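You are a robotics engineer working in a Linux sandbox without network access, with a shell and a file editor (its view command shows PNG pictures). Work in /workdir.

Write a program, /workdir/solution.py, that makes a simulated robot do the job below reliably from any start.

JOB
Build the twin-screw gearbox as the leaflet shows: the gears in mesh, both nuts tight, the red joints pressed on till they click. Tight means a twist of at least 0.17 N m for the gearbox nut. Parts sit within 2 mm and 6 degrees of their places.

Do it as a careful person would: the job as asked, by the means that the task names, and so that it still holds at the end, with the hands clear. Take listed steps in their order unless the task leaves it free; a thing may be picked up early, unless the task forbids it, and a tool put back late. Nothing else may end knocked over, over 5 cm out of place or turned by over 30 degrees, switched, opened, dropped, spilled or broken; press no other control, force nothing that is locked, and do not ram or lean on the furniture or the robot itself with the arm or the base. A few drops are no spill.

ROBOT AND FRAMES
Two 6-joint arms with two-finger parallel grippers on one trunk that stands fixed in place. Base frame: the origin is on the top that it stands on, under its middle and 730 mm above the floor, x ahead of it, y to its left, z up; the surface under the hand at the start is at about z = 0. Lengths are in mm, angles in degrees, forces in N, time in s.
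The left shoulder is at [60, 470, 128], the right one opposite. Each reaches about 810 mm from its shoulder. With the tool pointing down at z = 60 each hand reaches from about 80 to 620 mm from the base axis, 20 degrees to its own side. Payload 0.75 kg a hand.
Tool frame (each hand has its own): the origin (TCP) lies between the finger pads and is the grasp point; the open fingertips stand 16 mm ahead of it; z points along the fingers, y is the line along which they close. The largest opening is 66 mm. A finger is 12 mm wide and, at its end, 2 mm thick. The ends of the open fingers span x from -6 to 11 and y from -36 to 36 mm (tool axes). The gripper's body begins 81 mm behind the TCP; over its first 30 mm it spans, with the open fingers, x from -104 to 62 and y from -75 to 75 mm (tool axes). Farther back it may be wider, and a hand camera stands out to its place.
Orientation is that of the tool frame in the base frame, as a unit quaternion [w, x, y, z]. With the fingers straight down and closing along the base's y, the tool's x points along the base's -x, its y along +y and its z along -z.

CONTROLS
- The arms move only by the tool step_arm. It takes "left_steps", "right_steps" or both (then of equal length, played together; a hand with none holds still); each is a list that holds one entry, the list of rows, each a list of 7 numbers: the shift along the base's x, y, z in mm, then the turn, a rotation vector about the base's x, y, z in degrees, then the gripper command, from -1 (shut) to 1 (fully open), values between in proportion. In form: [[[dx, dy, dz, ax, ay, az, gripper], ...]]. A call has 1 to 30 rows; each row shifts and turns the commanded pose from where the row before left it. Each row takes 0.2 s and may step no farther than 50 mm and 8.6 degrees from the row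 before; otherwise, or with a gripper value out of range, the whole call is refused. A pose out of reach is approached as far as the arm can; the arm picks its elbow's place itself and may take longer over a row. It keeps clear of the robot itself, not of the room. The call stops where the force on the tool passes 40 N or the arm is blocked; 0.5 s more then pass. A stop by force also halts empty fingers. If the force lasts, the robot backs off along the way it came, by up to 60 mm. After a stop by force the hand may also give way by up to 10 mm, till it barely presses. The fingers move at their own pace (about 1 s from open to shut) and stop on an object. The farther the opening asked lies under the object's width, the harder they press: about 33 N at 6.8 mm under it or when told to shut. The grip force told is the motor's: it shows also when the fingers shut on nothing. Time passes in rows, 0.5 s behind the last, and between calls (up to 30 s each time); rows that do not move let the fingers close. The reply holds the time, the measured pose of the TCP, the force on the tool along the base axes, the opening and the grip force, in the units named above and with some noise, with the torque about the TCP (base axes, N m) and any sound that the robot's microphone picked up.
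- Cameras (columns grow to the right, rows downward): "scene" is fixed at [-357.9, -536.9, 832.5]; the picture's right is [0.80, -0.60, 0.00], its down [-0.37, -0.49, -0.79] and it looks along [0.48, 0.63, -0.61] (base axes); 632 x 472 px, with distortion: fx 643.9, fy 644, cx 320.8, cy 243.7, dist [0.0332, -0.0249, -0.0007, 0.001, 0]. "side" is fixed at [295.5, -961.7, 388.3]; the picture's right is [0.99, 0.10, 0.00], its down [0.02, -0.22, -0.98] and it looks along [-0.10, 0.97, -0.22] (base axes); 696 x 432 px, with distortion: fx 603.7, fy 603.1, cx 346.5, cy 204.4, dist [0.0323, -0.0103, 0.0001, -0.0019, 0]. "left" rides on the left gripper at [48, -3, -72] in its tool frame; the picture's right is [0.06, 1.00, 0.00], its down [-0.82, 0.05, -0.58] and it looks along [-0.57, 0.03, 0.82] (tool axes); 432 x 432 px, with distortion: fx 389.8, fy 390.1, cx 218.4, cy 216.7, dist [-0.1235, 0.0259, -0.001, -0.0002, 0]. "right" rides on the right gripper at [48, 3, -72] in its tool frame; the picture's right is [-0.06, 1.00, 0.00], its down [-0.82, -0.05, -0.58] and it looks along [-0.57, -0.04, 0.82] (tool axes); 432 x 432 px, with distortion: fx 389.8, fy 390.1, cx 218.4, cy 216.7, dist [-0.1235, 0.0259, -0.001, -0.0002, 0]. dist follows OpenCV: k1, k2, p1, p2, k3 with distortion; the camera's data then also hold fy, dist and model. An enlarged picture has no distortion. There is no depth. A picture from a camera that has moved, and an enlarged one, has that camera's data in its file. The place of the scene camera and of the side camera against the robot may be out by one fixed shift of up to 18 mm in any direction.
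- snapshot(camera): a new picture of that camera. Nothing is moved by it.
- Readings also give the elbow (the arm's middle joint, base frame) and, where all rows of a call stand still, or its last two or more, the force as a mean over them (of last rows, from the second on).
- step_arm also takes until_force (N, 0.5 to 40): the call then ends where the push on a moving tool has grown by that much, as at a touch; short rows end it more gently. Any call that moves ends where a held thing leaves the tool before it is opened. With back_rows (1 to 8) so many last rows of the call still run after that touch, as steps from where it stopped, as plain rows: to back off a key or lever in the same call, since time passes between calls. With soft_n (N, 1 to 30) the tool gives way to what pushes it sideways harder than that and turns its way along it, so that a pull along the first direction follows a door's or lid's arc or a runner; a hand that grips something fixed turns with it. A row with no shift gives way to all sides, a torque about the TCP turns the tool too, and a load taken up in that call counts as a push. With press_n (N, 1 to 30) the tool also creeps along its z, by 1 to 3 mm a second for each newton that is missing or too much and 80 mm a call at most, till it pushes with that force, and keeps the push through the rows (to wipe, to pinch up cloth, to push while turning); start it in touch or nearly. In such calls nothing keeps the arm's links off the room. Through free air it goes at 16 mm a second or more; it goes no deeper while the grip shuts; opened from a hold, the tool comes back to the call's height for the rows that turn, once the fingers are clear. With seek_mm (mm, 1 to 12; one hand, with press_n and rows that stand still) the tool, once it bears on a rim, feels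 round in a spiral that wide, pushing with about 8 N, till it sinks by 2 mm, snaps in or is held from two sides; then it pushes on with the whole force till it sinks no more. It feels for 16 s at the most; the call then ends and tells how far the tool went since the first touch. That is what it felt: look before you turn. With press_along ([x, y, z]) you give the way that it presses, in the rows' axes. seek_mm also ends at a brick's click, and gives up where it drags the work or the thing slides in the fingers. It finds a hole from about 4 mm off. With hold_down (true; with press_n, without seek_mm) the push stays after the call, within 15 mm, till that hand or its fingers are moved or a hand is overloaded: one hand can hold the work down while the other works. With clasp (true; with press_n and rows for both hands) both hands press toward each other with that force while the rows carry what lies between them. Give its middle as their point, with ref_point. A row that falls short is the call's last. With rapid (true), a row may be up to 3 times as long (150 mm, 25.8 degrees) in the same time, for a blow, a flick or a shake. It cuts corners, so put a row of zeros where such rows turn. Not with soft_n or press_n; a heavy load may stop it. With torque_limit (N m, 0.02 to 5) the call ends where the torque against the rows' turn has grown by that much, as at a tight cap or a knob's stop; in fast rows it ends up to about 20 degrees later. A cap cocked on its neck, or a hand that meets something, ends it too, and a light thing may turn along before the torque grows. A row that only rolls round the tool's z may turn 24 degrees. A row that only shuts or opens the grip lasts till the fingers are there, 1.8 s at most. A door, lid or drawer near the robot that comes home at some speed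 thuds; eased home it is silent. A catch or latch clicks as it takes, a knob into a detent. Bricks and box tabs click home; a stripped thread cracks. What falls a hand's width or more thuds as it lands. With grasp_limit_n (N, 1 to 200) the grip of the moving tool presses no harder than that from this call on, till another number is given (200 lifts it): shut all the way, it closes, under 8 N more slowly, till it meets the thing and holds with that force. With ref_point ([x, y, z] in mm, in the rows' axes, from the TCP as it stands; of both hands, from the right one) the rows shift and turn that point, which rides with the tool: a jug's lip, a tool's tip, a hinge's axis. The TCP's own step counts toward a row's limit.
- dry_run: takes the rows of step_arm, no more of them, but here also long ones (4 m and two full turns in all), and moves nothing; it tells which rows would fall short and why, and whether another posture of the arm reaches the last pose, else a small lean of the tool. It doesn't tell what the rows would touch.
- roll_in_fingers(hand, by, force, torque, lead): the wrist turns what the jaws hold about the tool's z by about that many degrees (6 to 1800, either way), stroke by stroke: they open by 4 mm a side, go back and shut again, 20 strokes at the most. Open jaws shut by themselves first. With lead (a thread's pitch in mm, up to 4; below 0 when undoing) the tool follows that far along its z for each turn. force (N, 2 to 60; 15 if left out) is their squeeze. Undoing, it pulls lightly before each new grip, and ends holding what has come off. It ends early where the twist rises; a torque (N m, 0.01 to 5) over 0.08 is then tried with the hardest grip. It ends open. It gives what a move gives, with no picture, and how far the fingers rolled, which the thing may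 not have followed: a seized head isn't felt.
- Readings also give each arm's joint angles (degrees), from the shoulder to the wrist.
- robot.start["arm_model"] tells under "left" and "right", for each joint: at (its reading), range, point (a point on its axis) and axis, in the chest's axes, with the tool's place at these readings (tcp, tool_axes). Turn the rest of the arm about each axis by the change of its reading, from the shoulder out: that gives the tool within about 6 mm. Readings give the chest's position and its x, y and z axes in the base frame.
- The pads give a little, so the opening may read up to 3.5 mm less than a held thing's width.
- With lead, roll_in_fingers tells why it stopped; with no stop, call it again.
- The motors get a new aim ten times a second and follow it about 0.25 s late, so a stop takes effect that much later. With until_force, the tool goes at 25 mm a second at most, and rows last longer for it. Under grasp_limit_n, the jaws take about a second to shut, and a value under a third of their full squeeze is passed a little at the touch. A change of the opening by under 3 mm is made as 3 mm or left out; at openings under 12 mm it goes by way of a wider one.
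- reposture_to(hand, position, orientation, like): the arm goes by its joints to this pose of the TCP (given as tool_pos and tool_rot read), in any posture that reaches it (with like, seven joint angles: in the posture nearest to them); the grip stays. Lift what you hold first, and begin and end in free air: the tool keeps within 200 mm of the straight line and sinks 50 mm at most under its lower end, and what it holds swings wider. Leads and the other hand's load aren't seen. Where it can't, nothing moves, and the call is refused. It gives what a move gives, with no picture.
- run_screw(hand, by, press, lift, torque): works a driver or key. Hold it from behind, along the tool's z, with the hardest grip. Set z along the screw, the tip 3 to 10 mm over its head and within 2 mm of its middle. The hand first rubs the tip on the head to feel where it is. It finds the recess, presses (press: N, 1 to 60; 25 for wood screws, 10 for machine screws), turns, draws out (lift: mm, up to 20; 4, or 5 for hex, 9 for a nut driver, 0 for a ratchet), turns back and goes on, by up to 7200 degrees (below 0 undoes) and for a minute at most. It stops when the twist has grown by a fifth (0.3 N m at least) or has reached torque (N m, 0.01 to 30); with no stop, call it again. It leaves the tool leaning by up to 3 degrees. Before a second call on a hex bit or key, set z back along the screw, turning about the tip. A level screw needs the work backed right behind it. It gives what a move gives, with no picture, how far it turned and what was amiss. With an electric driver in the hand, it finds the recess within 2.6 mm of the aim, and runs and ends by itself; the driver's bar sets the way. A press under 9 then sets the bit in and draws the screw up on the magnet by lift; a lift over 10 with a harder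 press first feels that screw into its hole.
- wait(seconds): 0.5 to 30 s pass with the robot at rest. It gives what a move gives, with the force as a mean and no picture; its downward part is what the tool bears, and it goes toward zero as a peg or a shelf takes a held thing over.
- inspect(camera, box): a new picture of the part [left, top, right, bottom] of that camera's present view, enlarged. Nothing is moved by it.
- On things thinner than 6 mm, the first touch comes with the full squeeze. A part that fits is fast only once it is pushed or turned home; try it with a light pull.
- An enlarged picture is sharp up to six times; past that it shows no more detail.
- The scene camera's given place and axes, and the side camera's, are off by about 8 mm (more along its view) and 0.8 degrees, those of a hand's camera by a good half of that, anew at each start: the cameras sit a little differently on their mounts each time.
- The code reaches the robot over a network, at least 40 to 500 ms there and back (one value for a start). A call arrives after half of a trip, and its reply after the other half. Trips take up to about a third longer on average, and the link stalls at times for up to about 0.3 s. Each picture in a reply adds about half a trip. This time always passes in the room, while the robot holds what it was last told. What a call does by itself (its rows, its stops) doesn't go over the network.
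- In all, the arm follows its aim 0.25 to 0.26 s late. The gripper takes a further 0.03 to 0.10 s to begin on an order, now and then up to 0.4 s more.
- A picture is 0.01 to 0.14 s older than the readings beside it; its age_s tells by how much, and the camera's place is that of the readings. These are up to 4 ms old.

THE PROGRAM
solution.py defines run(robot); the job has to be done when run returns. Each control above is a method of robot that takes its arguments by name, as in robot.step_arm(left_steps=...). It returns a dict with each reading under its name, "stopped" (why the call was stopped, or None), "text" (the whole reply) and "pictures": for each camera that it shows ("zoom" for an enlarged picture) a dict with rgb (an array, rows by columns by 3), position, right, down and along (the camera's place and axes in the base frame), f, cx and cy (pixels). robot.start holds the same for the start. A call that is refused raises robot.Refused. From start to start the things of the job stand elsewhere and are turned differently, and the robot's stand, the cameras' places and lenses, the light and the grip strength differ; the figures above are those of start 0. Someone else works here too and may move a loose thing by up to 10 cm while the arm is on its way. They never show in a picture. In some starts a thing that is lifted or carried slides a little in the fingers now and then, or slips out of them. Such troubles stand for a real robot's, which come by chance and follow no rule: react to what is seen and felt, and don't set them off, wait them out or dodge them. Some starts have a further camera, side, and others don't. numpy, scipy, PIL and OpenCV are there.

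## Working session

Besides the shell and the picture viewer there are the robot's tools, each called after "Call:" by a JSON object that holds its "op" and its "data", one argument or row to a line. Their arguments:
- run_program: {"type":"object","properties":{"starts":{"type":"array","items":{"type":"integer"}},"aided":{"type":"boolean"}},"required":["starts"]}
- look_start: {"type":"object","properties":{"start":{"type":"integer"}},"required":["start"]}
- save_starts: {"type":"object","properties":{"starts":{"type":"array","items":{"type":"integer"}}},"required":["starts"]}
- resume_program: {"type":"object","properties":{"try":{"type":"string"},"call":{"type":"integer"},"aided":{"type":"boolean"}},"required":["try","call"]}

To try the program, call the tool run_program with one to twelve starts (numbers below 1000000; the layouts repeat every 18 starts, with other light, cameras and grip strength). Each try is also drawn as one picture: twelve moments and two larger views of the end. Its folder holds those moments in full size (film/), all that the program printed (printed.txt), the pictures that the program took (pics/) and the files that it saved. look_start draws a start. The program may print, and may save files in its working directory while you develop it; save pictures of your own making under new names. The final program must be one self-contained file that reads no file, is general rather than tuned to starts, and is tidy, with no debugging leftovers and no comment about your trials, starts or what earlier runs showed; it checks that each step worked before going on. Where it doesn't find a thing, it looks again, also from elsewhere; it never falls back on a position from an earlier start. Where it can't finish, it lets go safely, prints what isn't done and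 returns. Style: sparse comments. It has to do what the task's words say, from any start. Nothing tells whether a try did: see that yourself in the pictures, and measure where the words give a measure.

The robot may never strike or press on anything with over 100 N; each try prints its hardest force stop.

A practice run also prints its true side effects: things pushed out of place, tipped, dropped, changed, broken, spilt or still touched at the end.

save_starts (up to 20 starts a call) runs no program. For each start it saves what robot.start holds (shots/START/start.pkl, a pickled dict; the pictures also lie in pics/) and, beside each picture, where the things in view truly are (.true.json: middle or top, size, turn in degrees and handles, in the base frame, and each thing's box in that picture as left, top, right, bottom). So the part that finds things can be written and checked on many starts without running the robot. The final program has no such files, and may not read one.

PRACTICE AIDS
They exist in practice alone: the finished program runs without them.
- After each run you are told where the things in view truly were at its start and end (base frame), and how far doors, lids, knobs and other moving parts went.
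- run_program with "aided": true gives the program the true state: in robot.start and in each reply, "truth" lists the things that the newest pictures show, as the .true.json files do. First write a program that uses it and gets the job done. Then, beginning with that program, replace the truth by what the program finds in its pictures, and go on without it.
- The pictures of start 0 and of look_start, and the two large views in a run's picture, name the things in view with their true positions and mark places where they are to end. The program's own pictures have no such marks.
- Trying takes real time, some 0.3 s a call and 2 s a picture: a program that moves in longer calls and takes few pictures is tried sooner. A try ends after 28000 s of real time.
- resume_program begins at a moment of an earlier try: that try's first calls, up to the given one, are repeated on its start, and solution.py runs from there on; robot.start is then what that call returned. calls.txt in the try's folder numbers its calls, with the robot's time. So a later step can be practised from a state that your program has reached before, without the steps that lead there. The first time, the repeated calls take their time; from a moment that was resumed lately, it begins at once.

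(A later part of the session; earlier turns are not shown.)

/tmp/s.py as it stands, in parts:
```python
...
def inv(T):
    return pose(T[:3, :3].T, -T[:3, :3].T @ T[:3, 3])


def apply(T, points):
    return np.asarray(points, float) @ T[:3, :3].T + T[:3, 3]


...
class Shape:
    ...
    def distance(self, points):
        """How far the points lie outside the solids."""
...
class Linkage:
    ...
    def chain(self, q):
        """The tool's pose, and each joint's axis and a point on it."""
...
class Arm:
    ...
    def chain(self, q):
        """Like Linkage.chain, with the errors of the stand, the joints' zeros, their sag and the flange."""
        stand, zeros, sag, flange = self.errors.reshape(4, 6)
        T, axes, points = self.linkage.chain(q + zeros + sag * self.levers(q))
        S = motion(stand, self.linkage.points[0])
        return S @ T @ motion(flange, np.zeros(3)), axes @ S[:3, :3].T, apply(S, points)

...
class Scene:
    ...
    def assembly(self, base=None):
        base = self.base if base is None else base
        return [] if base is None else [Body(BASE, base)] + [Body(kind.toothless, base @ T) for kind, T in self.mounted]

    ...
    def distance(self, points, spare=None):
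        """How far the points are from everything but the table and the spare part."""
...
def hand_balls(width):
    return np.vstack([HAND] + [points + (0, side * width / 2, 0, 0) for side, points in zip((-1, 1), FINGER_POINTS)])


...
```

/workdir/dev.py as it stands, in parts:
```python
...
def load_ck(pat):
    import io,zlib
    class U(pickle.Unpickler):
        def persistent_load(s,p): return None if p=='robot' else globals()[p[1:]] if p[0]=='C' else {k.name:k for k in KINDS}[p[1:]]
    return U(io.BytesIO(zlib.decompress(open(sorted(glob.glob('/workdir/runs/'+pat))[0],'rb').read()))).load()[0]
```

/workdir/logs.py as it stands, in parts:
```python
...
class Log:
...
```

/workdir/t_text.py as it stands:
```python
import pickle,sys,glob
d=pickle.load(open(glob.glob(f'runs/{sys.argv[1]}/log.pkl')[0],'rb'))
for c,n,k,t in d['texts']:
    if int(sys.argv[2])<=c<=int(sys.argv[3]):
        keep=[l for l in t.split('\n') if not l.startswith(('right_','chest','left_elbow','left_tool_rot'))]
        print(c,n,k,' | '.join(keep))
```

```bash
cd /workdir; grep -h -B3 -A3 "  seek" runs/02[23]*/say.txt | grep "line\|gate\|seek\|seat" | cut -c1-120 | head -150
```

```text
[171]   line [0.03 0.11 2.92 0.11 0.1  0.22]
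[172]   gate 17 [ 0.26 -0.78 14.87 -0.05  0.08 -0.06] [-0.6  0.1  9.5]
[173]   seek [-0.37 -0.08 -0.23 -0.2  -0.09  0.06] [ 0.5 -1.8  3.1] stopped in row 2 (left hand): it sank and bears agai
[323]   line [0.44 0.4  2.31 0.16 0.25 0.03]
[324]   gate 12.2 [ 1.5  -0.53 11.28 -0.13 -0.25 -0.08] [ 2.9 -7.3  2.1]
[325]   seek [ 0.7  -0.3   5.82 -1.41 -0.89 -2.31] [-9.  14.   9.4] None
[622]   gate 29 [ 0.49 -0.62 26.   -0.39 -0.19  0.1 ] [ 0.6 -0.7  2.7]
[623]   gate 7 [-0.06  0.17  6.43 -0.27 -0.16  0.04] [-0.2 -0.5 10.2]
[624]   seek [-0.16  0.42  0.73  0.01  0.06 -0.03] [-1.8  4.  -1.2] stopped in row 2 (left hand): it sank and bears agai
[741]   line [-0.56  0.16  4.08  0.11 -0.01 -0.02]
[742]   gate 12 [ 0.96 -1.32 11.34 -0.38 -0.33  0.04] [ 3.  -3.7 11.9]
[743]   seek [ 0.44 -0.77  4.92 -0.32 -0.18  0.09] [-0.2  0.9  1.3] stopped in row 2 (left hand): it sank and bears agai
[744]   seat [-0.   -0.1   5.12 -0.32 -0.18  0.09] [-3.1  4.2 -2.1] 13.4
[745]   seat [ 0.    0.    5.12 -0.32 -0.18  0.09] [ 1.4 -2.2  1.4] 13.4
[793]   line [-0.47 -0.04  2.01  0.21 -0.01 -0.02]
[794]   gate 12 [-0.5  -0.77 10.2  -0.38 -0.18 -0.43] [ 4.3 -8.   3.3]
[795]   seek [ 0.89  1.04  1.54 -2.45 -1.06 -1.83] [-0.2  0.6  0.3] stopped in row 2 (left hand): it sank and bears agai
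[850]   line [-1.34  0.5   0.04  0.2   0.39 -0.05]
[851]   gate 12 [ 0.88 -1.26  9.79 -0.37  0.06  0.06] [ 0.7 -0.1  4.9]
[852]   seek [ 0.47 -0.1  -0.12 -0.55  0.28  2.91] [ 3.8 -1.3 -0.1] stopped in row 2 (left hand): it sank and bears agai
[68]   line [-0.63  0.4   1.88  0.16  0.04 -0.02]
[69]   gate 7 [ 0.41  0.21  4.74 -0.37 -0.19 -0.03] [-0.5 -1.8  2.9]
[70]   seek [ 0.57 -0.33  0.37 -1.73  0.08 -0.81] [-8.3  6.3  9.9] None
[93]   line [-0.48  0.43  1.57  0.57 -0.06 -0.31]
[94]   gate 7 [-0.04 -0.24  5.25 -0.08 -0.09  0.04] [ 1.4 -1.   8.6]
[95]   seek [-0.49 -0.02  0.05 -0.14 -0.18  0.24] [-3.6  3.9 -2.1] stopped in row 2 (left hand): it sank and bears again
[117]   line [-0.36  0.11  3.39 -0.06  0.08 -0.09]
[118]   gate 14 [ 0.2  -0.83 11.66 -0.32 -0.16 -0.14] [  6.5 -11.4   3.1]
[119]   seek [ 1.27 -1.22 -1.85 -2.36 -1.1  -3.18] [ 1.8 -7.8 11.5] None
[142]   line [-0.31  0.02  1.99  0.07  0.01 -0.16]
[143]   gate 14 [ 0.93 -1.87 14.13 -0.66 -0.3   0.3 ] [0.5 1.1 7.9]
[144]   seek [ 0.66 -2.45  1.16 -0.99 -0.3   0.47] [-3.5  2.4 -0.3] stopped in row 2 (left hand): it sank and bears agai
[145]   seat [-0.04 -0.19  3.29 -0.48 -0.38  0.12] [-7.6  8.  -2.2] 4.8
[146]   seat [ 0.23 -0.3   3.37 -0.4  -0.45  0.14] [-8.   7.8  0.5] 4.8
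[151]   line [-0.12 -0.18  0.83  0.34 -0.09 -0.13]
[152]   gate 14 [ 0.89 -0.18 13.88 -0.45  0.23  0.22] [0.2 1.2 9.6]
[153]   seek [ 0.3   0.62  0.53 -0.78  0.23  0.39] [-3.4  3.5  0.1] stopped in row 2 (left hand): it sank and bears agai
[201]   line [0.4  0.02 0.45 0.22 0.08 0.19]
[202]   gate 17 [-0.51 -0.89 14.43 -0.12 -0.06 -0.27] [  5.3 -10.3   0.9]
[203]   gate 10.5 [ 0.12  0.08 13.89 -0.56 -0.43 -0.08] [-2.6  3.4 11.3]
[204]   seek [-0.07  0.15 -2.21 -1.54 -0.53 -0.95] [-2.  -0.9  8.4] None
[252]   line [-0.27 -0.44  4.27 -0.24 -0.16  0.18]
[253]   gate 48.2 [ 0.14 -0.87 46.88 -0.33 -0.08 -0.2 ] [ 0.9 -1.5 10.5]
[254]   seek [ 0.11  0.25  0.5   0.22 -0.28 -0.24] [-2.7  2.4 -1.5] stopped in row 2 (left hand): it sank and bears agai
[276]   line [-0.62 -0.14  2.14  0.04 -0.04 -0.26]
[277]   gate 20.3 [ 0.35 -0.59 18.17  0.2   0.13 -0.17] [ 0.3 -1.6  9.5]
[278]   seek [ 0.07 -0.56 -0.14 -0.03  0.03 -0.04] [ 2.1 -5.3  5.6] stopped in row 2 (left hand): it sank and bears agai
[300]   line [ 0.35 -0.37  1.37 -0.27  0.04 -0.07]
[301]   gate 12.2 [ 0.17  0.25 10.99  0.6  -0.25 -0.09] [ 6.8 13.   4.1]
[302]   seek [ 0.36  2.21  3.19  1.55 -0.95  0.84] [-1.6 -3.4 13. ] None
[557]   line [-0.75 -0.02  1.96 -0.11  0.3  -0.12]
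[558]   gate 12.2 [-0.17  0.01 11.12 -0.14 -0.11  0.31] [ 0.4 -1.4 12.2]
[559]   seek [-0.74  0.6   6.22  0.4   0.18  0.  ] [-0.7  0.   0.8] stopped in row 2 (left hand): it sank and bears agai
[731]   line [0.06 0.74 1.55 0.19 0.05 0.41]
[732]   gate 29 [ 0.36 -0.29 24.95 -0.24 -0.14 -0.4 ] [  8.9 -15.7   2.7]
[733]   gate 7 [-0.07 -0.41  5.44 -0.66 -0.33 -0.35] [  7.1 -11.5   2.5]
[734]   seek [ 0.03 -0.98 -0.44 -2.19 -0.4  -2.77] [-3.9 -0.4 11.8] None
[833]   line [0.43 0.18 2.   0.   0.03 0.01]
[834]   gate 12 [ 0.85 -0.19 10.31 -0.16 -0.29  0.07] [  4.2 -13.6   2.9]
[835]   seek [ 2.31 -0.67 -0.36 -1.06 -1.2  -0.4 ] [-0.4 -1.7  3.5] stopped in row 2 (left hand): it sank and bears agai
[211]   line [ 0.02  0.39  2.59  0.    0.22 -0.26]
[212]   gate 17 [ 0.94 -1.05 15.43 -0.35 -0.23  0.23] [0.8 0.9 6.2]
[213]   seek [ 0.39  0.2   4.55 -0.59 -0.65  0.59] [-2.9  3.  -0.8] stopped in row 2 (left hand): it sank and bears agai
[214]   seat [-0.   -0.38  5.74 -0.49 -0.51 -0.21] [-4.3  7.3  1.8] 22.0
[215]   seat [ 0.09 -0.4   5.26 -0.55 -0.41 -0.21] [-6.2  7.2  6.6] 22.0
[221]   gate 17 [ 1.12 -0.4  14.39  0.07 -0.03  0.37] [-1.3  1.6  8.3]
[222]   gate 10.5 [-0.37 -0.17 13.93 -0.18 -0.05  0.39] [-3.1  7.2 16.5]
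[223]   seek [-0.78  0.78  4.75 -0.31 -0.02  0.54] [-2.5  4.   0. ] stopped in row 2 (left hand): it sank and bears agai
[224]   seat [ 0.14 -0.2   4.75 -0.37 -0.2   0.3 ] [-0.1  1.8  9.2] 22.0
[225]   seat [ 0.04 -0.3   4.75 -0.37 -0.2   0.3 ] [-2.1  5.6  8.5] 22.0
[343]   line [ 0.28  0.43  2.18 -0.06  0.13  0.27]
[344]   gate 20.3 [-0.34  0.03 18.58 -0.22 -0.03 -0.11] [-1.5  2.  10.7]
[345]   seek [-0.71  0.32  0.4  -0.05 -0.21 -0.2 ] [-1.1  1.3  0.1] stopped in row 2 (left hand): it sank and bears agai
[549]   line [ 1.05  0.91  3.59 -0.   -0.09 -0.06]
[550]   gate 12.2 [ 1.06 -0.96 11.76 -0.51 -0.54  0.13] [-0.4  0.2 10.3]
[551]   seek [-1.2   0.7   5.64 -0.59 -0.61  0.33] [-0.9 -0.6  2.1] stopped in row 2 (left hand): it sank and bears agai
[715]   line [ 0.12  0.52  0.21  0.3   0.11 -0.12]
[716]   gate 29 [ 1.97 -1.76 27.23 -0.38 -0.04  0.25] [ 3.3 -6.7  0.7]
[717]   seek [-0.16  0.16  0.84 -1.66 -0.82  1.13] [-2.   2.4 -1.8] stopped in row 2 (left hand): it sank and bears agai
[754]   gate 29 [ 1.32 -0.12 24.81 -0.26 -0.    0.01] [-0.1 -0.5  3.4]
[755]   gate 7 [-0.81 -0.74  5.94 -0.4   0.09 -0.31] [-1.9  1.6 13.1]
[756]   seek [-1.3  -0.26  2.96 -0.56  0.21 -0.63] [ 2.  -2.1  3.2] stopped in row 2 (left hand): it sank and bears agai
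[757]   seat [ 0.04 -0.25  2.93 -0.48 -0.31 -0.26] [-1.1  2.8  8.3] 15.8
[758]   seat [-0.01 -0.25  2.93 -0.48 -0.47 -0.25] [-3.   4.8  9.1] 15.8
[826]   line [-0.9  -0.46  0.6  -0.13  0.26 -0.01]
[827]   gate 12 [-0.39  1.23  9.68  0.49  0.3  -0.19] [2.9 4.6 4.6]
[828]   seek [-2.02  2.42 -0.59  1.34 -0.09 -2.26] [-3. -4. -1.] stopped in row 2 (right hand): it sank and bears again,
[118]   line [-0.14 -0.48  1.91  0.13  0.01  0.02]
[119]   gate 7 [ 0.45 -0.16  6.5  -0.27 -0.09 -0.12] [-0.5  0.2  9.2]
[120]   seek [-0.47  0.41 -0.01 -0.59 -0.12 -0.07] [-3.5  4.1 -1.5] stopped in row 2 (left hand): it sank and bears agai
[203]   gate 17 [ 0.85 -0.61 13.73  0.06  0.21 -0.14] [ 0.  -1.2  6.8]
[204]   gate 10.5 [ 0.2  -0.03 13.2  -0.05 -0.01  0.19] [-0.6  1.  16.6]
[205]   seek [-0.21  0.59 -0.92  0.12 -0.05  0.44] [-2.1  3.5 -1. ] stopped in row 2 (left hand): it sank and bears agai
[659]   gate 29 [-0.93  0.84 21.5  -0.06 -0.12 -0.17] [  9.2 -14.4   3.8]
[660]   gate 7 [-0.33 -0.37  6.63 -0.83 -0.34  0.19] [ 5.8 -8.7  5.7]
[661]   seek [ 2.11 -1.34 -0.19 -1.72 -0.88  0.42] [ 2.5 -3.1  3.8] stopped in row 2 (left hand): it sank and bears agai
[704]   line [-0.37  0.17  3.12  0.03 -0.06  0.12]
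[705]   gate 29 [-0.76  0.87 25.2   0.21 -0.22  0.02] [ 1.4 -2.8  3.7]
[706]   gate 7 [ 0.12 -0.29  4.98 -0.34 -0.34  0.09] [ 1.2 -2.3  4. ]
[707]   seek [ 0.7  -2.9  -0.66  0.05  0.08  0.01] [-6.4  8.8  1.3] None
[824]   line [-0.27  0.17  2.31  0.01 -0.25  0.19]
[825]   gate 12 [ 0.29 -0.77 10.15 -0.27 -0.32 -0.1 ] [  4.3 -12.7   1.6]
[826]   seek [-0.26  0.83 -1.29 -1.14 -1.65  0.66] [-1.7  4.9 -0.6] stopped in row 2 (left hand): it sank and bears agai
[164]   line [-0.53  0.19  3.11 -0.03 -0.1   0.03]
[165]   gate 14 [ 1.24 -2.9  14.17 -0.59 -0.34 -0.02] [ 1.4 -2.4  9.9]
[166]   seek [ 1.19 -0.79 -0.06 -1.22 -0.47 -0.53] [-2.7  2.5 -2. ] stopped in row 2 (left hand): it sank and bears agai
[189]   line [-0.31 -0.24  1.34  0.11  0.18  0.19]
[190]   gate 17 [ 0.26 -0.99 14.79 -0.36 -0.13 -0.04] [ 7.6 -8.6  2.3]
[191]   seek [ 0.29  0.3  -0.87 -1.69 -1.73  0.7 ] [-0.7  1.5 -1. ] stopped in row 2 (left hand): it sank and bears agai
[213]   line [-0.16  0.07  3.16 -0.13  0.06 -0.14]
[214]   gate 17 [ 0.46 -0.83 15.61 -0.27 -0.27 -0.2 ] [ 1.9 -0.6  3.6]
[215]   seek [-0.19 -0.44 -0.53 -0.45 -0.26 -0.12] [-2.1  2.1 -1.3] stopped in row 2 (left hand): it sank and bears agai
[321]   line [-0.57 -0.41  4.54  0.12  0.18  0.03]
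[322]   gate 12.2 [ 0.23  0.22 10.27  0.21 -0.06  0.08] [ 5.9 10.4  5.2]
[323]   seek [-0.33 -0.12  5.79  0.79 -0.44  0.06] [3.4 6.2 5. ] stopped in row 2 (right hand): it sank and bears again,
[507]   line [-0.2  -0.15  3.18  0.06 -0.07 -0.15]
[508]   gate 12.2 [-0.05 -1.44 11.49 -0.12 -0.24  0.29] [ 0.4  0.7 12. ]
[509]   seek [-0.61 -0.82  6.39  0.02 -0.23  0.56] [-0.5  1.2 -2.9] stopped in row 2 (left hand): it sank and bears agai
[647]   line [ 0.63 -0.46  2.39 -0.08 -0.19  0.17]
[648]   gate 29 [-0.58 -0.39 24.23 -0.09  0.17 -0.16] [  9.2 -14.    3.3]
[649]   gate 7 [ 0.16  0.03  5.6  -0.21 -0.14 -0.15] [  8.  -12.3   2.3]
[650]   seek [ 1.58  0.83 -1.33 -2.03 -0.93 -1.62] [  6.8 -14.    7.7] None
[738]   line [-0.49  0.34  2.65 -0.09 -0.04  0.03]
[739]   gate 12 [-0.06 -1.53 11.64 -0.58 -0.17  0.02] [ 0.8 -1.5  2.7]
[740]   seek [-0.58 -0.13  0.77 -0.68 -1.58  0.  ] [ 1.3 -5.5  2.5] stopped in row 2 (left hand): it sank and bears agai
[788]   line [ 0.5   0.14  2.15  0.04 -0.17  0.1 ]
[789]   gate 12 [ 0.97  1.36 10.74  0.54  0.24 -0.53] [2.7 3.7 6.6]
[790]   seek [ 0.68  0.6   4.94  0.81  0.35 -0.45] [-2.3 -2.7 -0.3] stopped in row 2 (right hand): it sank and bears aga
[108]   line [-0.31  0.02  2.73  0.17  0.11 -0.02]
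[109]   gate 14 [ 0.14 -0.69 11.9  -0.15 -0.03 -0.12] [ 5.5 -7.7  1. ]
[110]   seek [ 1.88  0.12 -0.72 -1.85 -1.35 -1.79] [-6.6  5.5  5.3] None
[154]   line [ 0.4   0.33  2.75 -0.19  0.08  0.5 ]
[155]   gate 17 [ 0.09 -0.25 14.76 -0.27 -0.35 -0.35] [-0.3  1.7  2.5]
[156]   seek [ 0.24 -0.83  0.59  0.31 -0.46 -1.26] [-4.9  7.1 -1.4] None
[183]   line [1.11 2.16 2.28 0.03 0.11 0.05]
[184]   gate 17 [ 0.22 -1.12 14.93 -0.25 -0.21  0.35] [1.  0.7 7. ]
[185]   seek [ 0.27 -0.59  6.96  0.11 -0.85  0.62] [-3.1  3.3 -1.2] stopped in row 2 (left hand): it sank and bears agai
[186]   seat [ 0.06  0.04  5.96 -0.51 -0.47  0.19] [-3.5  5.2  4.7] 22.1
[187]   seat [ 0.04 -0.02  5.8  -0.72 -0.2   0.17] [-6.4  6.3  4.9] 22.1
[198]   line [-0.3  -0.23  2.77 -0.16 -0.02  0.23]
[199]   gate 17 [ 0.68 -0.22 14.52  0.08 -0.15  0.1 ] [-1.5  2.2  6.3]
[200]   seek [ 0.13 -0.25 -0.31  0.48  0.29  0.19] [-1.6  2.9  0. ] stopped in row 2 (left hand): it sank and bears agai
[223]   line [-0.06  0.35  1.93  0.09  0.02  0.04]
[224]   gate 48.2 [-0.64 -0.85 46.21 -0.27 -0.01 -0.17] [  7.9 -12.3   2.7]
[225]   seek [ 0.63 -1.72 -0.77 -1.35 -0.94  0.59] [ 1.9  1.  14.3] None
[275]   line [-0.38  0.47  2.53 -0.08  0.19 -0.12]
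[276]   gate 20.3 [ 0.98 -0.56 18.16 -0.32 -0.05  0.24] [ 0.2 -0.3  1.4]
[277]   seek [ 0.6  -0.65 -0.77 -1.5  -0.84 -0.39] [ 7.1 -8.1  5.3] None
[301]   line [ 0.32  0.62  3.43  0.   -0.08 -0.01]
[302]   gate 12.2 [ 1.6  -0.59 11.21 -0.42 -0.26  0.39] [-0.3 -0.9  2.7]
```

```bash
cd /workdir; sed -n 1,12p runs/023_start2/say.txt | cut -c1-200; sed -n 188,245p runs/023_start2/say.txt | cut -c1-200; ls runs/023_start2; cat runs/023_start2/printed.txt | tail -20
```

```text
[54] bush [134.62 309.5    0.  ] [-0. -0.  1.] left direct 0.6 0.0 lean 0.0 [ 67.01 -21.86 149.82  -1.99  53.51 -33.15]
[56]  pick 0.0 [ 0.26 -0.24  0.03  0.    0.   -0.  ]
[56] FAILED the bush is not where it was
[63] bush [254.19 -26.53   0.  ] [-0. -0.  1.] left direct 2.89 2.29 lean 0.0 [ 70.01  41.78  61.76  -1.92  77.85 -45.31]
[65]  pick 0.78 [ 0.21  0.34 -0.37  0.18 -0.   -0.  ]
[71] FAILED the fingers do not get down to the bush
[77] bush [303.38 -98.88   0.  ] [-0. -0.  1.] right direct 5.58 0.0 lean 0.0 [57.7  23.02 93.89  0.74 62.89 -3.64]
[80]  pick 0.72 [ 0.46  0.81  0.13  0.03  0.17 -0.  ]
[83]  at [ 1.01  0.08  0.52  0.07  0.1  -0.25]
[86]  hold [ 0.11  0.01 -0.07 -0.07  0.09 -0.25] 16.0
[86]  insert 6.01 [  71.88   49.14   34.77    0.5    95.53 -109.91]
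[89]   hold [-0.05  0.    0.03 -0.11 -0.    0.  ]
[329]   base 0.55 315 [-0.04 -0.15  0.04  0.08  0.05  0.26]
[329]   seen [ 0.43 -0.29  0.15 -0.29 -0.13  0.12]
[333]   base 0.59 502 [-0.16  0.17  0.19  0.2   0.12 -0.12]
[333]   measured 0 0.73 [ 0.35 -0.45 -0.06 -0.26 -0.16 -0.  ]
[336] bar [402.15 129.73   0.  ] [-0.02 -0.    1.  ] left direct 1.0 0.0 lean 0.0 [ 46.19  30.95  79.87  -1.89  70.51 -32.55]
[338]  pick 0.9 [-0.8  -0.44  1.38  0.23 -0.01 -0.01]
[341]  at [-0.45 -0.01 -0.21 -0.07  0.14 -0.02]
[344]  hold [-0.24  0.03 -0.43 -0.34  0.23 -0.04] 25.2
[344]  insert 1.07 [ 63.71  10.7   89.38  -1.51  81.3  -21.06]
[345]    ! step_arm stopped in row 5 (left hand): the held thing left the tool; the commanded pose is now the measured one {}
[345] FAILED the left arm was stopped: stopped in row 5 (left hand): the held thing left the tool; the commanded pose is now the measured one
[359] bar [333.24 138.32   0.  ] [-0.  0.  1.] left direct 4.49 3.45 lean 0.0 [ 51.84  22.65  96.36  -1.92  62.37 -27.64]
[361]  pick 0.75 [ 0.05 -0.24  1.22 -0.11 -0.01  0.14]
[363]  at [ 1.03 -0.45  1.03 -0.61 -0.16  0.52]
[366]  hold [-3.43 -0.03  0.64  0.05  0.62  0.88] 25.5
[366]  insert 1.14 [ 63.59   9.77  90.46  -1.68  80.64 -20.25]
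[368]   hold [ 0.07 -0.01  1.14 -0.02  1.94 -0.43]
[368]   base 0.92 105 [0.17 0.04 0.56 0.04 0.05 0.12]
[370]   hold [-2.98 -0.01  0.22  0.07 -0.26  0.02]
[370]   base 0.87 107 [ 0.13  0.    0.7  -0.   -0.04  0.08]
[376]   line [ 0.19 -0.53  1.18  0.16  0.07  0.01]
[377]   gate 20.3 [0.41 1.65 9.25 0.87 0.51 0.29] [ 0.  -3.6 22.5]
[378]   seat [ 1.09  2.17 -4.46  0.58  0.13  0.13] [ 2.  -3.7 23.7] 19.4
[379] FAILED the bar is not in the fingers
[388]   base 0.79 627 [ 0.26  0.44  0.11 -0.   -0.    0.  ]
[388]   measured 0 0.24 [ 0.2   0.01  4.19  1.26  0.16 -0.7 ]
[388]   measured 4 0.25 [ 0.2   0.05  5.33  0.68  0.09 -0.7 ]
[388]   measured 20.3 0.31 [-2.53  0.26 19.63 -1.96 -2.79  0.42]
[399] bar [329.26  70.91   0.  ] [0. 0. 1.] left direct 11.63 5.5 lean -20.0 [ 59.98  47.21  55.34  -8.26  97.92 -12.7 ]
[401]  pick 0.8 [-0.05 -0.02 -0.33  0.   -0.15  0.03]
[403]  at [ 0.17 -0.64 -0.14  0.01 -0.01 -0.08]
[406]  hold [-0.1   0.03  1.39 -0.15 -0.1  -0.11] 25.2
[406]  insert 6.15 [ 58.07  -1.62 107.49  10.41  58.75 148.33]
[407]    ! step_arm stopped in row 5 (left hand): the held thing left the tool; the commanded pose is now the measured one {}
[407] FAILED the left arm was stopped: stopped in row 5 (left hand): the held thing left the tool; the commanded pose is now the measured one
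[422] bar [324.97  86.74   0.  ] [ 0. -0.  1.] left direct 18.84 13.97 lean -10.0 [ 58.67  35.21  75.5   -6.48  79.74 -19.72]
[424]  pick 0.81 [-0.04 -0.45 -0.38  0.12 -0.08  0.08]
[429]    ! step_arm stopped in row 3 (left hand): the force on the tool passed its limit at 41 N (the readings are from after the stop); the commanded pose is now the measured one {}
[429] FAILED the left arm was stopped: stopped in row 3 (left hand): the force on the tool passed its limit at 41 N (the readings are from after the stop); the commanded pose is now the measured one
[434] bar [324.63  86.72   0.  ] [-0.01 -0.    1.  ] right direct 19.04 13.71 lean 20.0 [ 61.57  46.4   55.88  12.86  61.04 -39.58]
[437]  pick 0.87 [-0.07 -0.13  1.61 -0.2   0.29 -0.  ]
[444] FAILED the fingers do not get down to the bar
[450] bar [325.16  86.84   0.  ] [0. 0. 1.] left direct 26.68 21.7 lean -10.0 [ 58.64  35.21  75.51  -6.48  79.73 -19.75]
[452]  pick 0.83 [-0.14 -0.92  0.16  0.22  0.06  0.06]
[458] FAILED the fingers do not get down to the bar
[463] bar [324.83  86.87   0.  ] [-0.01 -0.    1.  ] right direct 27.19 21.49 lean 20.0 [ 61.56  46.46  55.77  12.86  61.1  -39.59]
[466]  pick 0.86 [-0.18 -0.4   1.43 -0.24  0.47  0.  ]
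[473] FAILED the fingers do not get down to the bar
[479] bar [325.22  86.6    0.  ] [0. 0. 1.] left MOVE 34.54 22.04 lean 15.0 [ 53.01  21.41  99.54   8.9   48.15 -33.01]
[481]  pick 0.92 [-0.25  0.76  0.52  0.08 -0.01  0.02]
[485]    ! step_arm stopped in row 3 (left hand): the force on the tool passed its limit at 40 N (the readings are from after the stop); the commanded pose is now the measured one {}
calls.txt
ck_00.0_50.pkl
ck_01.0_104.pkl
ck_02.0_152.pkl
ck_03.0_176.pkl
ck_04.0_205.pkl
ck_05.0_248.pkl
ck_06.0_278.pkl
ck_07.0_303.pkl
ck_08.0_333.pkl
film
film.png
log.pkl
pics
printed.txt
say.txt
solution.py
Trying again: the bush is not where it was.
Trying again: the fingers do not get down to the bush.
Trying again: the left arm was stopped: stopped in row 5 (left hand): the held thing left the tool; the commanded pose is now the measured one.
Trying again: the bar is not in the fingers.
Trying again: the left arm was stopped: stopped in row 5 (left hand): the held thing left the tool; the commanded pose is now the measured one.
Trying again: the left arm was stopped: stopped in row 3 (left hand): the force on the tool passed its limit at 41 N (the readings are from after the stop); the commanded pose is now the measured one.
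Trying again: the fingers do not get down to the bar.
Trying again: the fingers do not get down to the bar.
Trying again: the fingers do not get down to the bar.
Given up: the left arm was stopped: stopped in row 3 (left hand): the force on the tool passed its limit at 40 N (the readings are from after the stop); the commanded pose is now the measured one. Not done: bar, nut, nut, bush, bush, joint, joint.
calls 487 clock 1037.1 cpu 92
```

```bash
cd /workdir; python3 logs.py 023_start2 335 430 6 0.6
```

```text
(no output)
```

View /tmp/m.png

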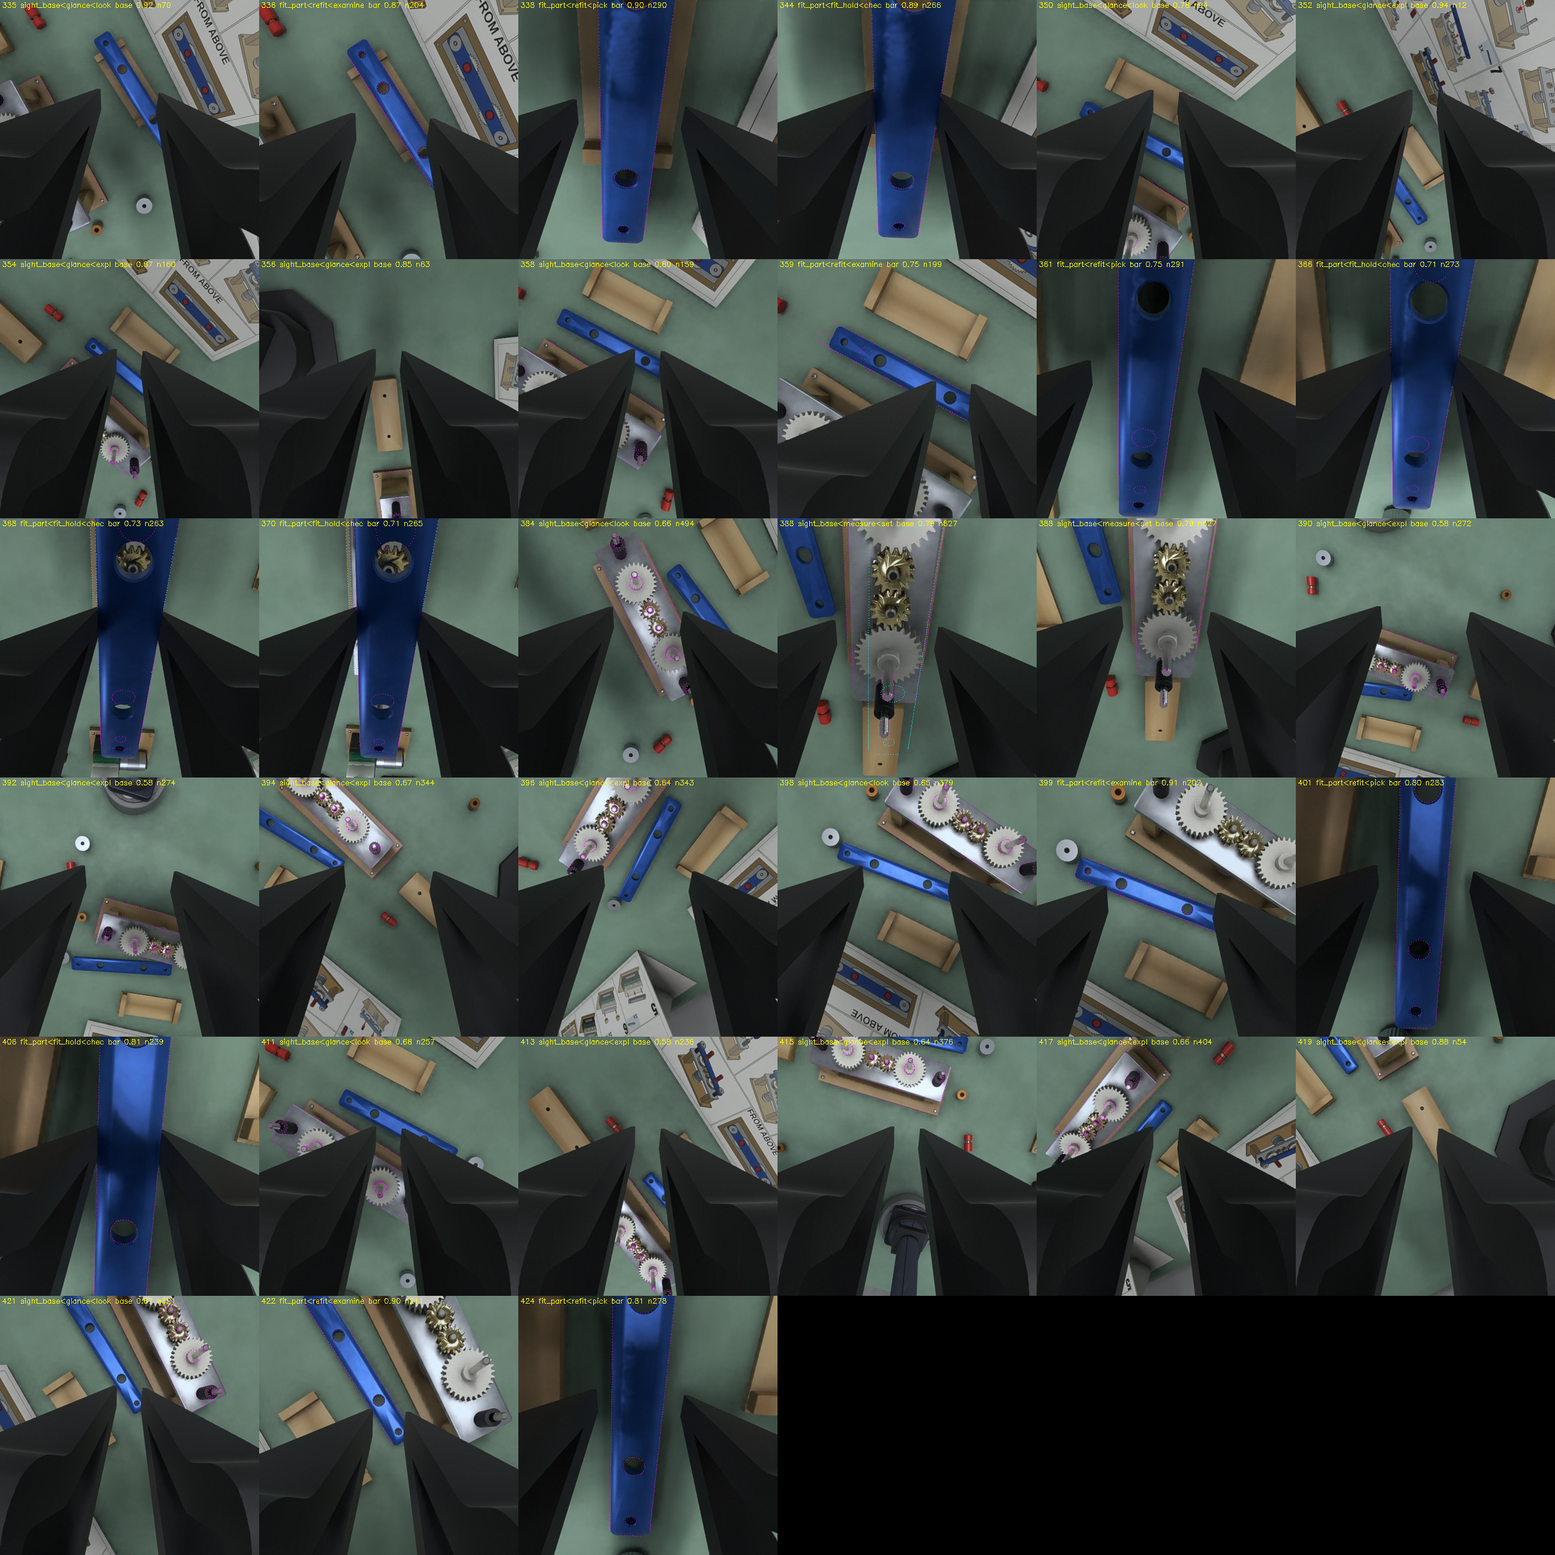

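```bash
cd /workdir; ls runs/023_start2/film; python3 t_text.py 023_start2 424 431 | cut -c1-520; python3 t_text.py 023_start2 438 444 | cut -c1-100 | head -3;  python3 - <<'E'
from logs import *
L=Log('023_start2');B=load_ck('023_start2/ck_08.0*')
for m in L.moves:
    if 424<=m['call']<=486 and 'pick' in m['who']:
        a=B.left if m['arm']=='left' else B.right
        T=a.chain(m['q'])[0];hb=hand_balls(41);P=apply(T,hb[:,:3]);d=np.min([s.distance(apply(inv(t),P)) for s,t in B.scene.assembly()],0)-hb[:,3];k=d.argmin()
        print(m['call'],m['arm'],m['who'],T[:3,3],m['force'],'gap %.1f'%d[k],hb[k],apply(inv(B.scene.base),P[k]))
E
```

```text
00_0s.png
01_46s.png
02_74s.png
03_127s.png
04_172s.png
05_251s.png
06_316s.png
07_440s.png
08_546s.png
09_759s.png
10_890s.png
11_1037s.png
424 inspect {'camera': 'left', 'box': [22, 0, 432, 409]} 0.98 times; it has an f, cx and cy of its own
425 step_arm {} clock: 892.1 | left_tool_pos: [320.8, 82.5, 24.2] | left_contact_force: [1.8, -0.9, 6.8] | left_mean force: [0.53, 0.34, 5.84] | left_ft_torque: [0.04, 0.45, -0.03] | left_gripper_width: 35.0 | left_finger_force: 0.0 | left_joint angles: [58.6, 36.3, 0.0, 76.3, -6.2, 77.9, -19.8] | left joints allow a turn about the tool's z of: [150.0, -190.0]
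426 step_arm {} clock: 893.7 | left_tool_pos: [322.4, 79.6, 24.0] | left_contact_force: [0.9, -0.9, 20.5] | left_mean force: [1.09, -0.94, 19.07] | left_ft_torque: [-0.18, 1.5, -0.1] | left_gripper_width: 35.0 | left_finger_force: 0.1 | left_joint angles: [58.6, 36.1, 0.0, 76.5, -6.1, 76.8, -20.8] | left joints allow a turn about the tool's z of: [150.0, -190.0]
427 step_arm {} clock: 895.3 | left_tool_pos: [322.3, 79.8, 24.0] | left_contact_force: [-3.5, 6.9, 25.4] | left_mean force: [0.36, 0.3, 27.31] | left_ft_torque: [-0.62, 1.82, -0.15] | left_gripper_width: 35.0 | left_finger_force: 0.1 | left_joint angles: [58.6, 36.1, 0.0, 76.5, -6.1, 76.7, -20.7] | left joints allow a turn about the tool's z of: [150.0, -190.0]
428 step_arm {} clock: 896.9 | left_tool_pos: [322.6, 80.1, 23.9] | left_contact_force: [-3.2, 7.5, 34.2] | left_mean force: [-3.62, 7.6, 33.17] | left_ft_torque: [-0.67, 2.31, -0.24] | left_gripper_width: 35.0 | left_finger_force: 0.1 | left_joint angles: [58.6, 36.1, 0.0, 76.5, -6.2, 76.8, -20.4] | left joints allow a turn about the tool's z of: [150.0, -190.0]
429 step_arm {} clock: 898.3 | left_tool_pos: [321.7, 80.0, 24.3] | left_contact_force: [-1.0, 2.2, 1.0] | left_mean force: [-1.02, 5.42, 39.85] | left_ft_torque: [-0.09, 0.1, -0.02] | left_gripper_width: 35.0 | left_finger_force: 0.2 | left_joint angles: [58.6, 36.2, 0.0, 76.4, -6.1, 77.1, -20.4] | left joints allow a turn about the tool's z of: [150.0, -190.0] | stops so far: 1, the hardest at 41 N | stopped in row 3 (left hand): the force on the tool passed its limit at 41 N (the readings are from after the stop
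430 step_arm {} clock: 899.9 | left_tool_pos: [322.7, 78.9, 25.6] | left_contact_force: [-0.2, -0.5, -4.1] | left_mean force: [0.46, -1.0, -3.66] | left_ft_torque: [-0.16, -0.1, -0.03] | left_gripper_width: 35.0 | left_finger_force: 0.0 | left_joint angles: [58.7, 36.1, 0.0, 76.1, -6.1, 77.1, -20.5] | left joints allow a turn about the tool's z of: [150.0, -190.0] | stops so far: 1, the hardest at 41 N
431 step_arm {} clock: 902.3 | left_tool_pos: [324.6, 74.7, 91.6] | left_contact_force: [0.9, -1.5, -3.1] | left_mean force: [1.24, -1.56, -4.24] | left_ft_torque: [-0.15, -0.16, -0.04] | left_gripper_width: 35.0 | left_finger_force: 0.1 | left_joint angles: [58.7, 31.9, 0.0, 70.2, -6.0, 85.7, -20.8] | left joints allow a turn about the tool's z of: [150.0, -190.0] | stops so far: 1, the hardest at 41 N
438 step_arm {} clock: 923.0 | left_tool_pos: [298.0, 407.8, 320.9] | left_contact_force: [4.0, -1.4
439 step_arm {} clock: 924.8 | left_tool_pos: [297.8, 407.8, 320.9] | left_contact_force: [3.4, -1.5
440 step_arm {} clock: 926.4 | left_tool_pos: [297.7, 407.9, 320.9] | left_contact_force: [3.1, -1.0
425 left follow<move_to<pick [324.64  79.75  25.94] [ 1.8 -0.9  6.8] gap -0.2 [   0.  -55. -100.   24.] [ 24.4  -53.19 124.7 ]
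426 left follow<move_to<pick [326.29  76.9   25.85] [ 0.9 -0.9 20.5] gap 0.5 [   0.  -55. -100.   24.] [ 25.01 -53.35 124.63]
427 left follow<move_to<pick [326.2   77.09  25.86] [-3.5  6.9 25.4] gap 0.5 [   0.  -55. -100.   24.] [ 25.09 -53.17 124.73]
428 left follow<move_to<pick [326.5   77.39  25.74] [-3.2  7.5 34.2] gap 1.0 [   0.  -55. -100.   24.] [ 25.51 -53.54 124.54]
429 left follow<move_to<pick [325.58  77.28  26.12] [-1.   2.2  1. ] gap 0.4 [   0.  -55. -100.   24.] [ 24.74 -53.89 124.95]
438 right follow<move_to<pick [327.28  84.88  42.15] [ -6.7 -11.8  -0.3] gap 7.9 [ -0.06  51.4  -54.     2.52] [ 30.37 -48.83  93.04]
439 right follow<move_to<pick [325.02  86.54  29.65] [0.9 1.6 2.6] gap 1.1 [ 23.33  51.4  -54.     2.52] [ 29.62 -69.12  72.16]
440 right follow<move_to<pick [324.83  88.26  28.61] [ 1.3  1.7 11.8] gap 1.1 [ 23.33  51.4  -54.     2.52] [ 29.63 -67.98  70.7 ]
441 right follow<move_to<pick [325.02  88.66  28.51] [ 0.1 -3.3 19.3] gap 1.2 [ 23.33  51.4  -54.     2.52] [ 29.76 -67.63  70.47]
442 right follow<move_to<pick [324.96  88.05  28.13] [ -5.  -13.9  21.8] gap 1.2 [ 23.33  51.4  -54.     2.52] [ 29.68 -67.87  70.47]
443 right follow<move_to<pick [325.55  88.66  28.23] [ -4.5 -13.2  28.5] gap 1.8 [ 23.33  51.4  -54.     2.52] [ 30.31 -67.45  70.42]
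444 right follow<move_to<pick [326.8   90.18  29.02] [ 2.8 -0.9 37.9] gap 2.4 [ -0.06  51.4  -54.     2.52] [ 29.61 -44.91  78.93]
453 left follow<move_to<pick [326.84  80.49  25.21] [ 0.3 -0.5  3.3] gap 1.1 [   0.  -55. -100.   24.] [ 26.03 -52.51 123.66]
454 left follow<move_to<pick [327.96  79.59  21.34] [1.5 0.4 6.9] gap 1.4 [ -0.06 -51.4  -54.     2.52] [ 29.96 -45.11  74.35]
455 left follow<move_to<pick [327.7   79.25  20.07] [ 1.9  0.5 11.5] gap 0.8 [ 23.33 -51.4  -54.     2.52] [ 27.9  -22.97  77.28]
456 left follow<move_to<pick [328.2   79.26  19.76] [ 3.3 -0.6 14.3] gap 0.3 [ 23.33 -51.4  -54.     2.52] [ 28.21 -23.12  76.81]
457 left follow<move_to<pick [328.3   79.66  19.84] [ 3.8  0.  16.3] gap 0.4 [ 23.33 -51.4  -54.     2.52] [ 28.27 -23.12  76.92]
458 left follow<move_to<pick [328.81  78.48  19.58] [ 8.5 -8.7 20.4] gap 0.2 [ 23.33 -51.4  -54.     2.52] [ 28.67 -23.61  76.45]
467 right follow<move_to<pick [326.5   84.68  40.86] [ -6.3 -10.2   0.3] gap 6.9 [ -0.06  51.4  -54.     2.52] [ 29.46 -48.86  91.69]
468 right follow<move_to<pick [326.72  85.67  28.05] [0.6 0.9 3.3] gap 2.2 [ -0.06  51.4  -54.     2.52] [ 29.64 -48.2   78.69]
469 right follow<move_to<pick [326.13  87.87  27.51] [ 2.5  1.1 10.5] gap 1.6 [ -0.06  51.4  -54.     2.52] [ 29.41 -46.78  78.11]
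470 right follow<move_to<pick [327.64  87.5   27.61] [ 4.2  3.6 17.4] gap 1.9 [ -0.06  51.4  -54.     2.52] [ 30.45 -46.58  78.04]
471 right follow<move_to<pick [327.35  86.8   27.52] [ 4.5  3.5 21.3] gap 1.5 [ -0.06  51.4  -54.     2.52] [ 29.98 -47.03  77.87]
472 right follow<move_to<pick [330.23  84.15  20.26] [-1.3 -8.  18.4] gap 2.8 [-23.45  51.4  -54.     2.52] [ 31.28 -27.46  78.93]
473 right follow<move_to<pick [330.02  82.67  20.74] [ 8.2  6.3 13.5] gap 2.7 [-23.45  51.4  -54.     2.52] [ 30.83 -28.81  79.21]
482 left follow<move_to<pick [324.95  86.53  29.57] [ 1.1 -0.2  3.5] gap -1.1 [ 23.33 -51.4  -54.     2.52] [23.26  7.67 75.38]
483 left follow<move_to<pick [324.7   84.67  27.15] [-2.2  4.6 19.7] gap -4.0 [ 23.33 -51.4  -54.     2.52] [23.07  6.52 72.55]
484 left follow<move_to<pick [325.35  85.36  26.91] [-8.2 12.8 26.1] gap -4.1 [ 23.33 -51.4  -54.     2.52] [23.41  6.47 72.45]
485 left follow<move_to<pick [325.28  84.77  27.14] [0.  0.7 2.1] gap -3.8 [ 23.33 -51.4  -54.     2.52] [23.49  6.11 72.69]
```

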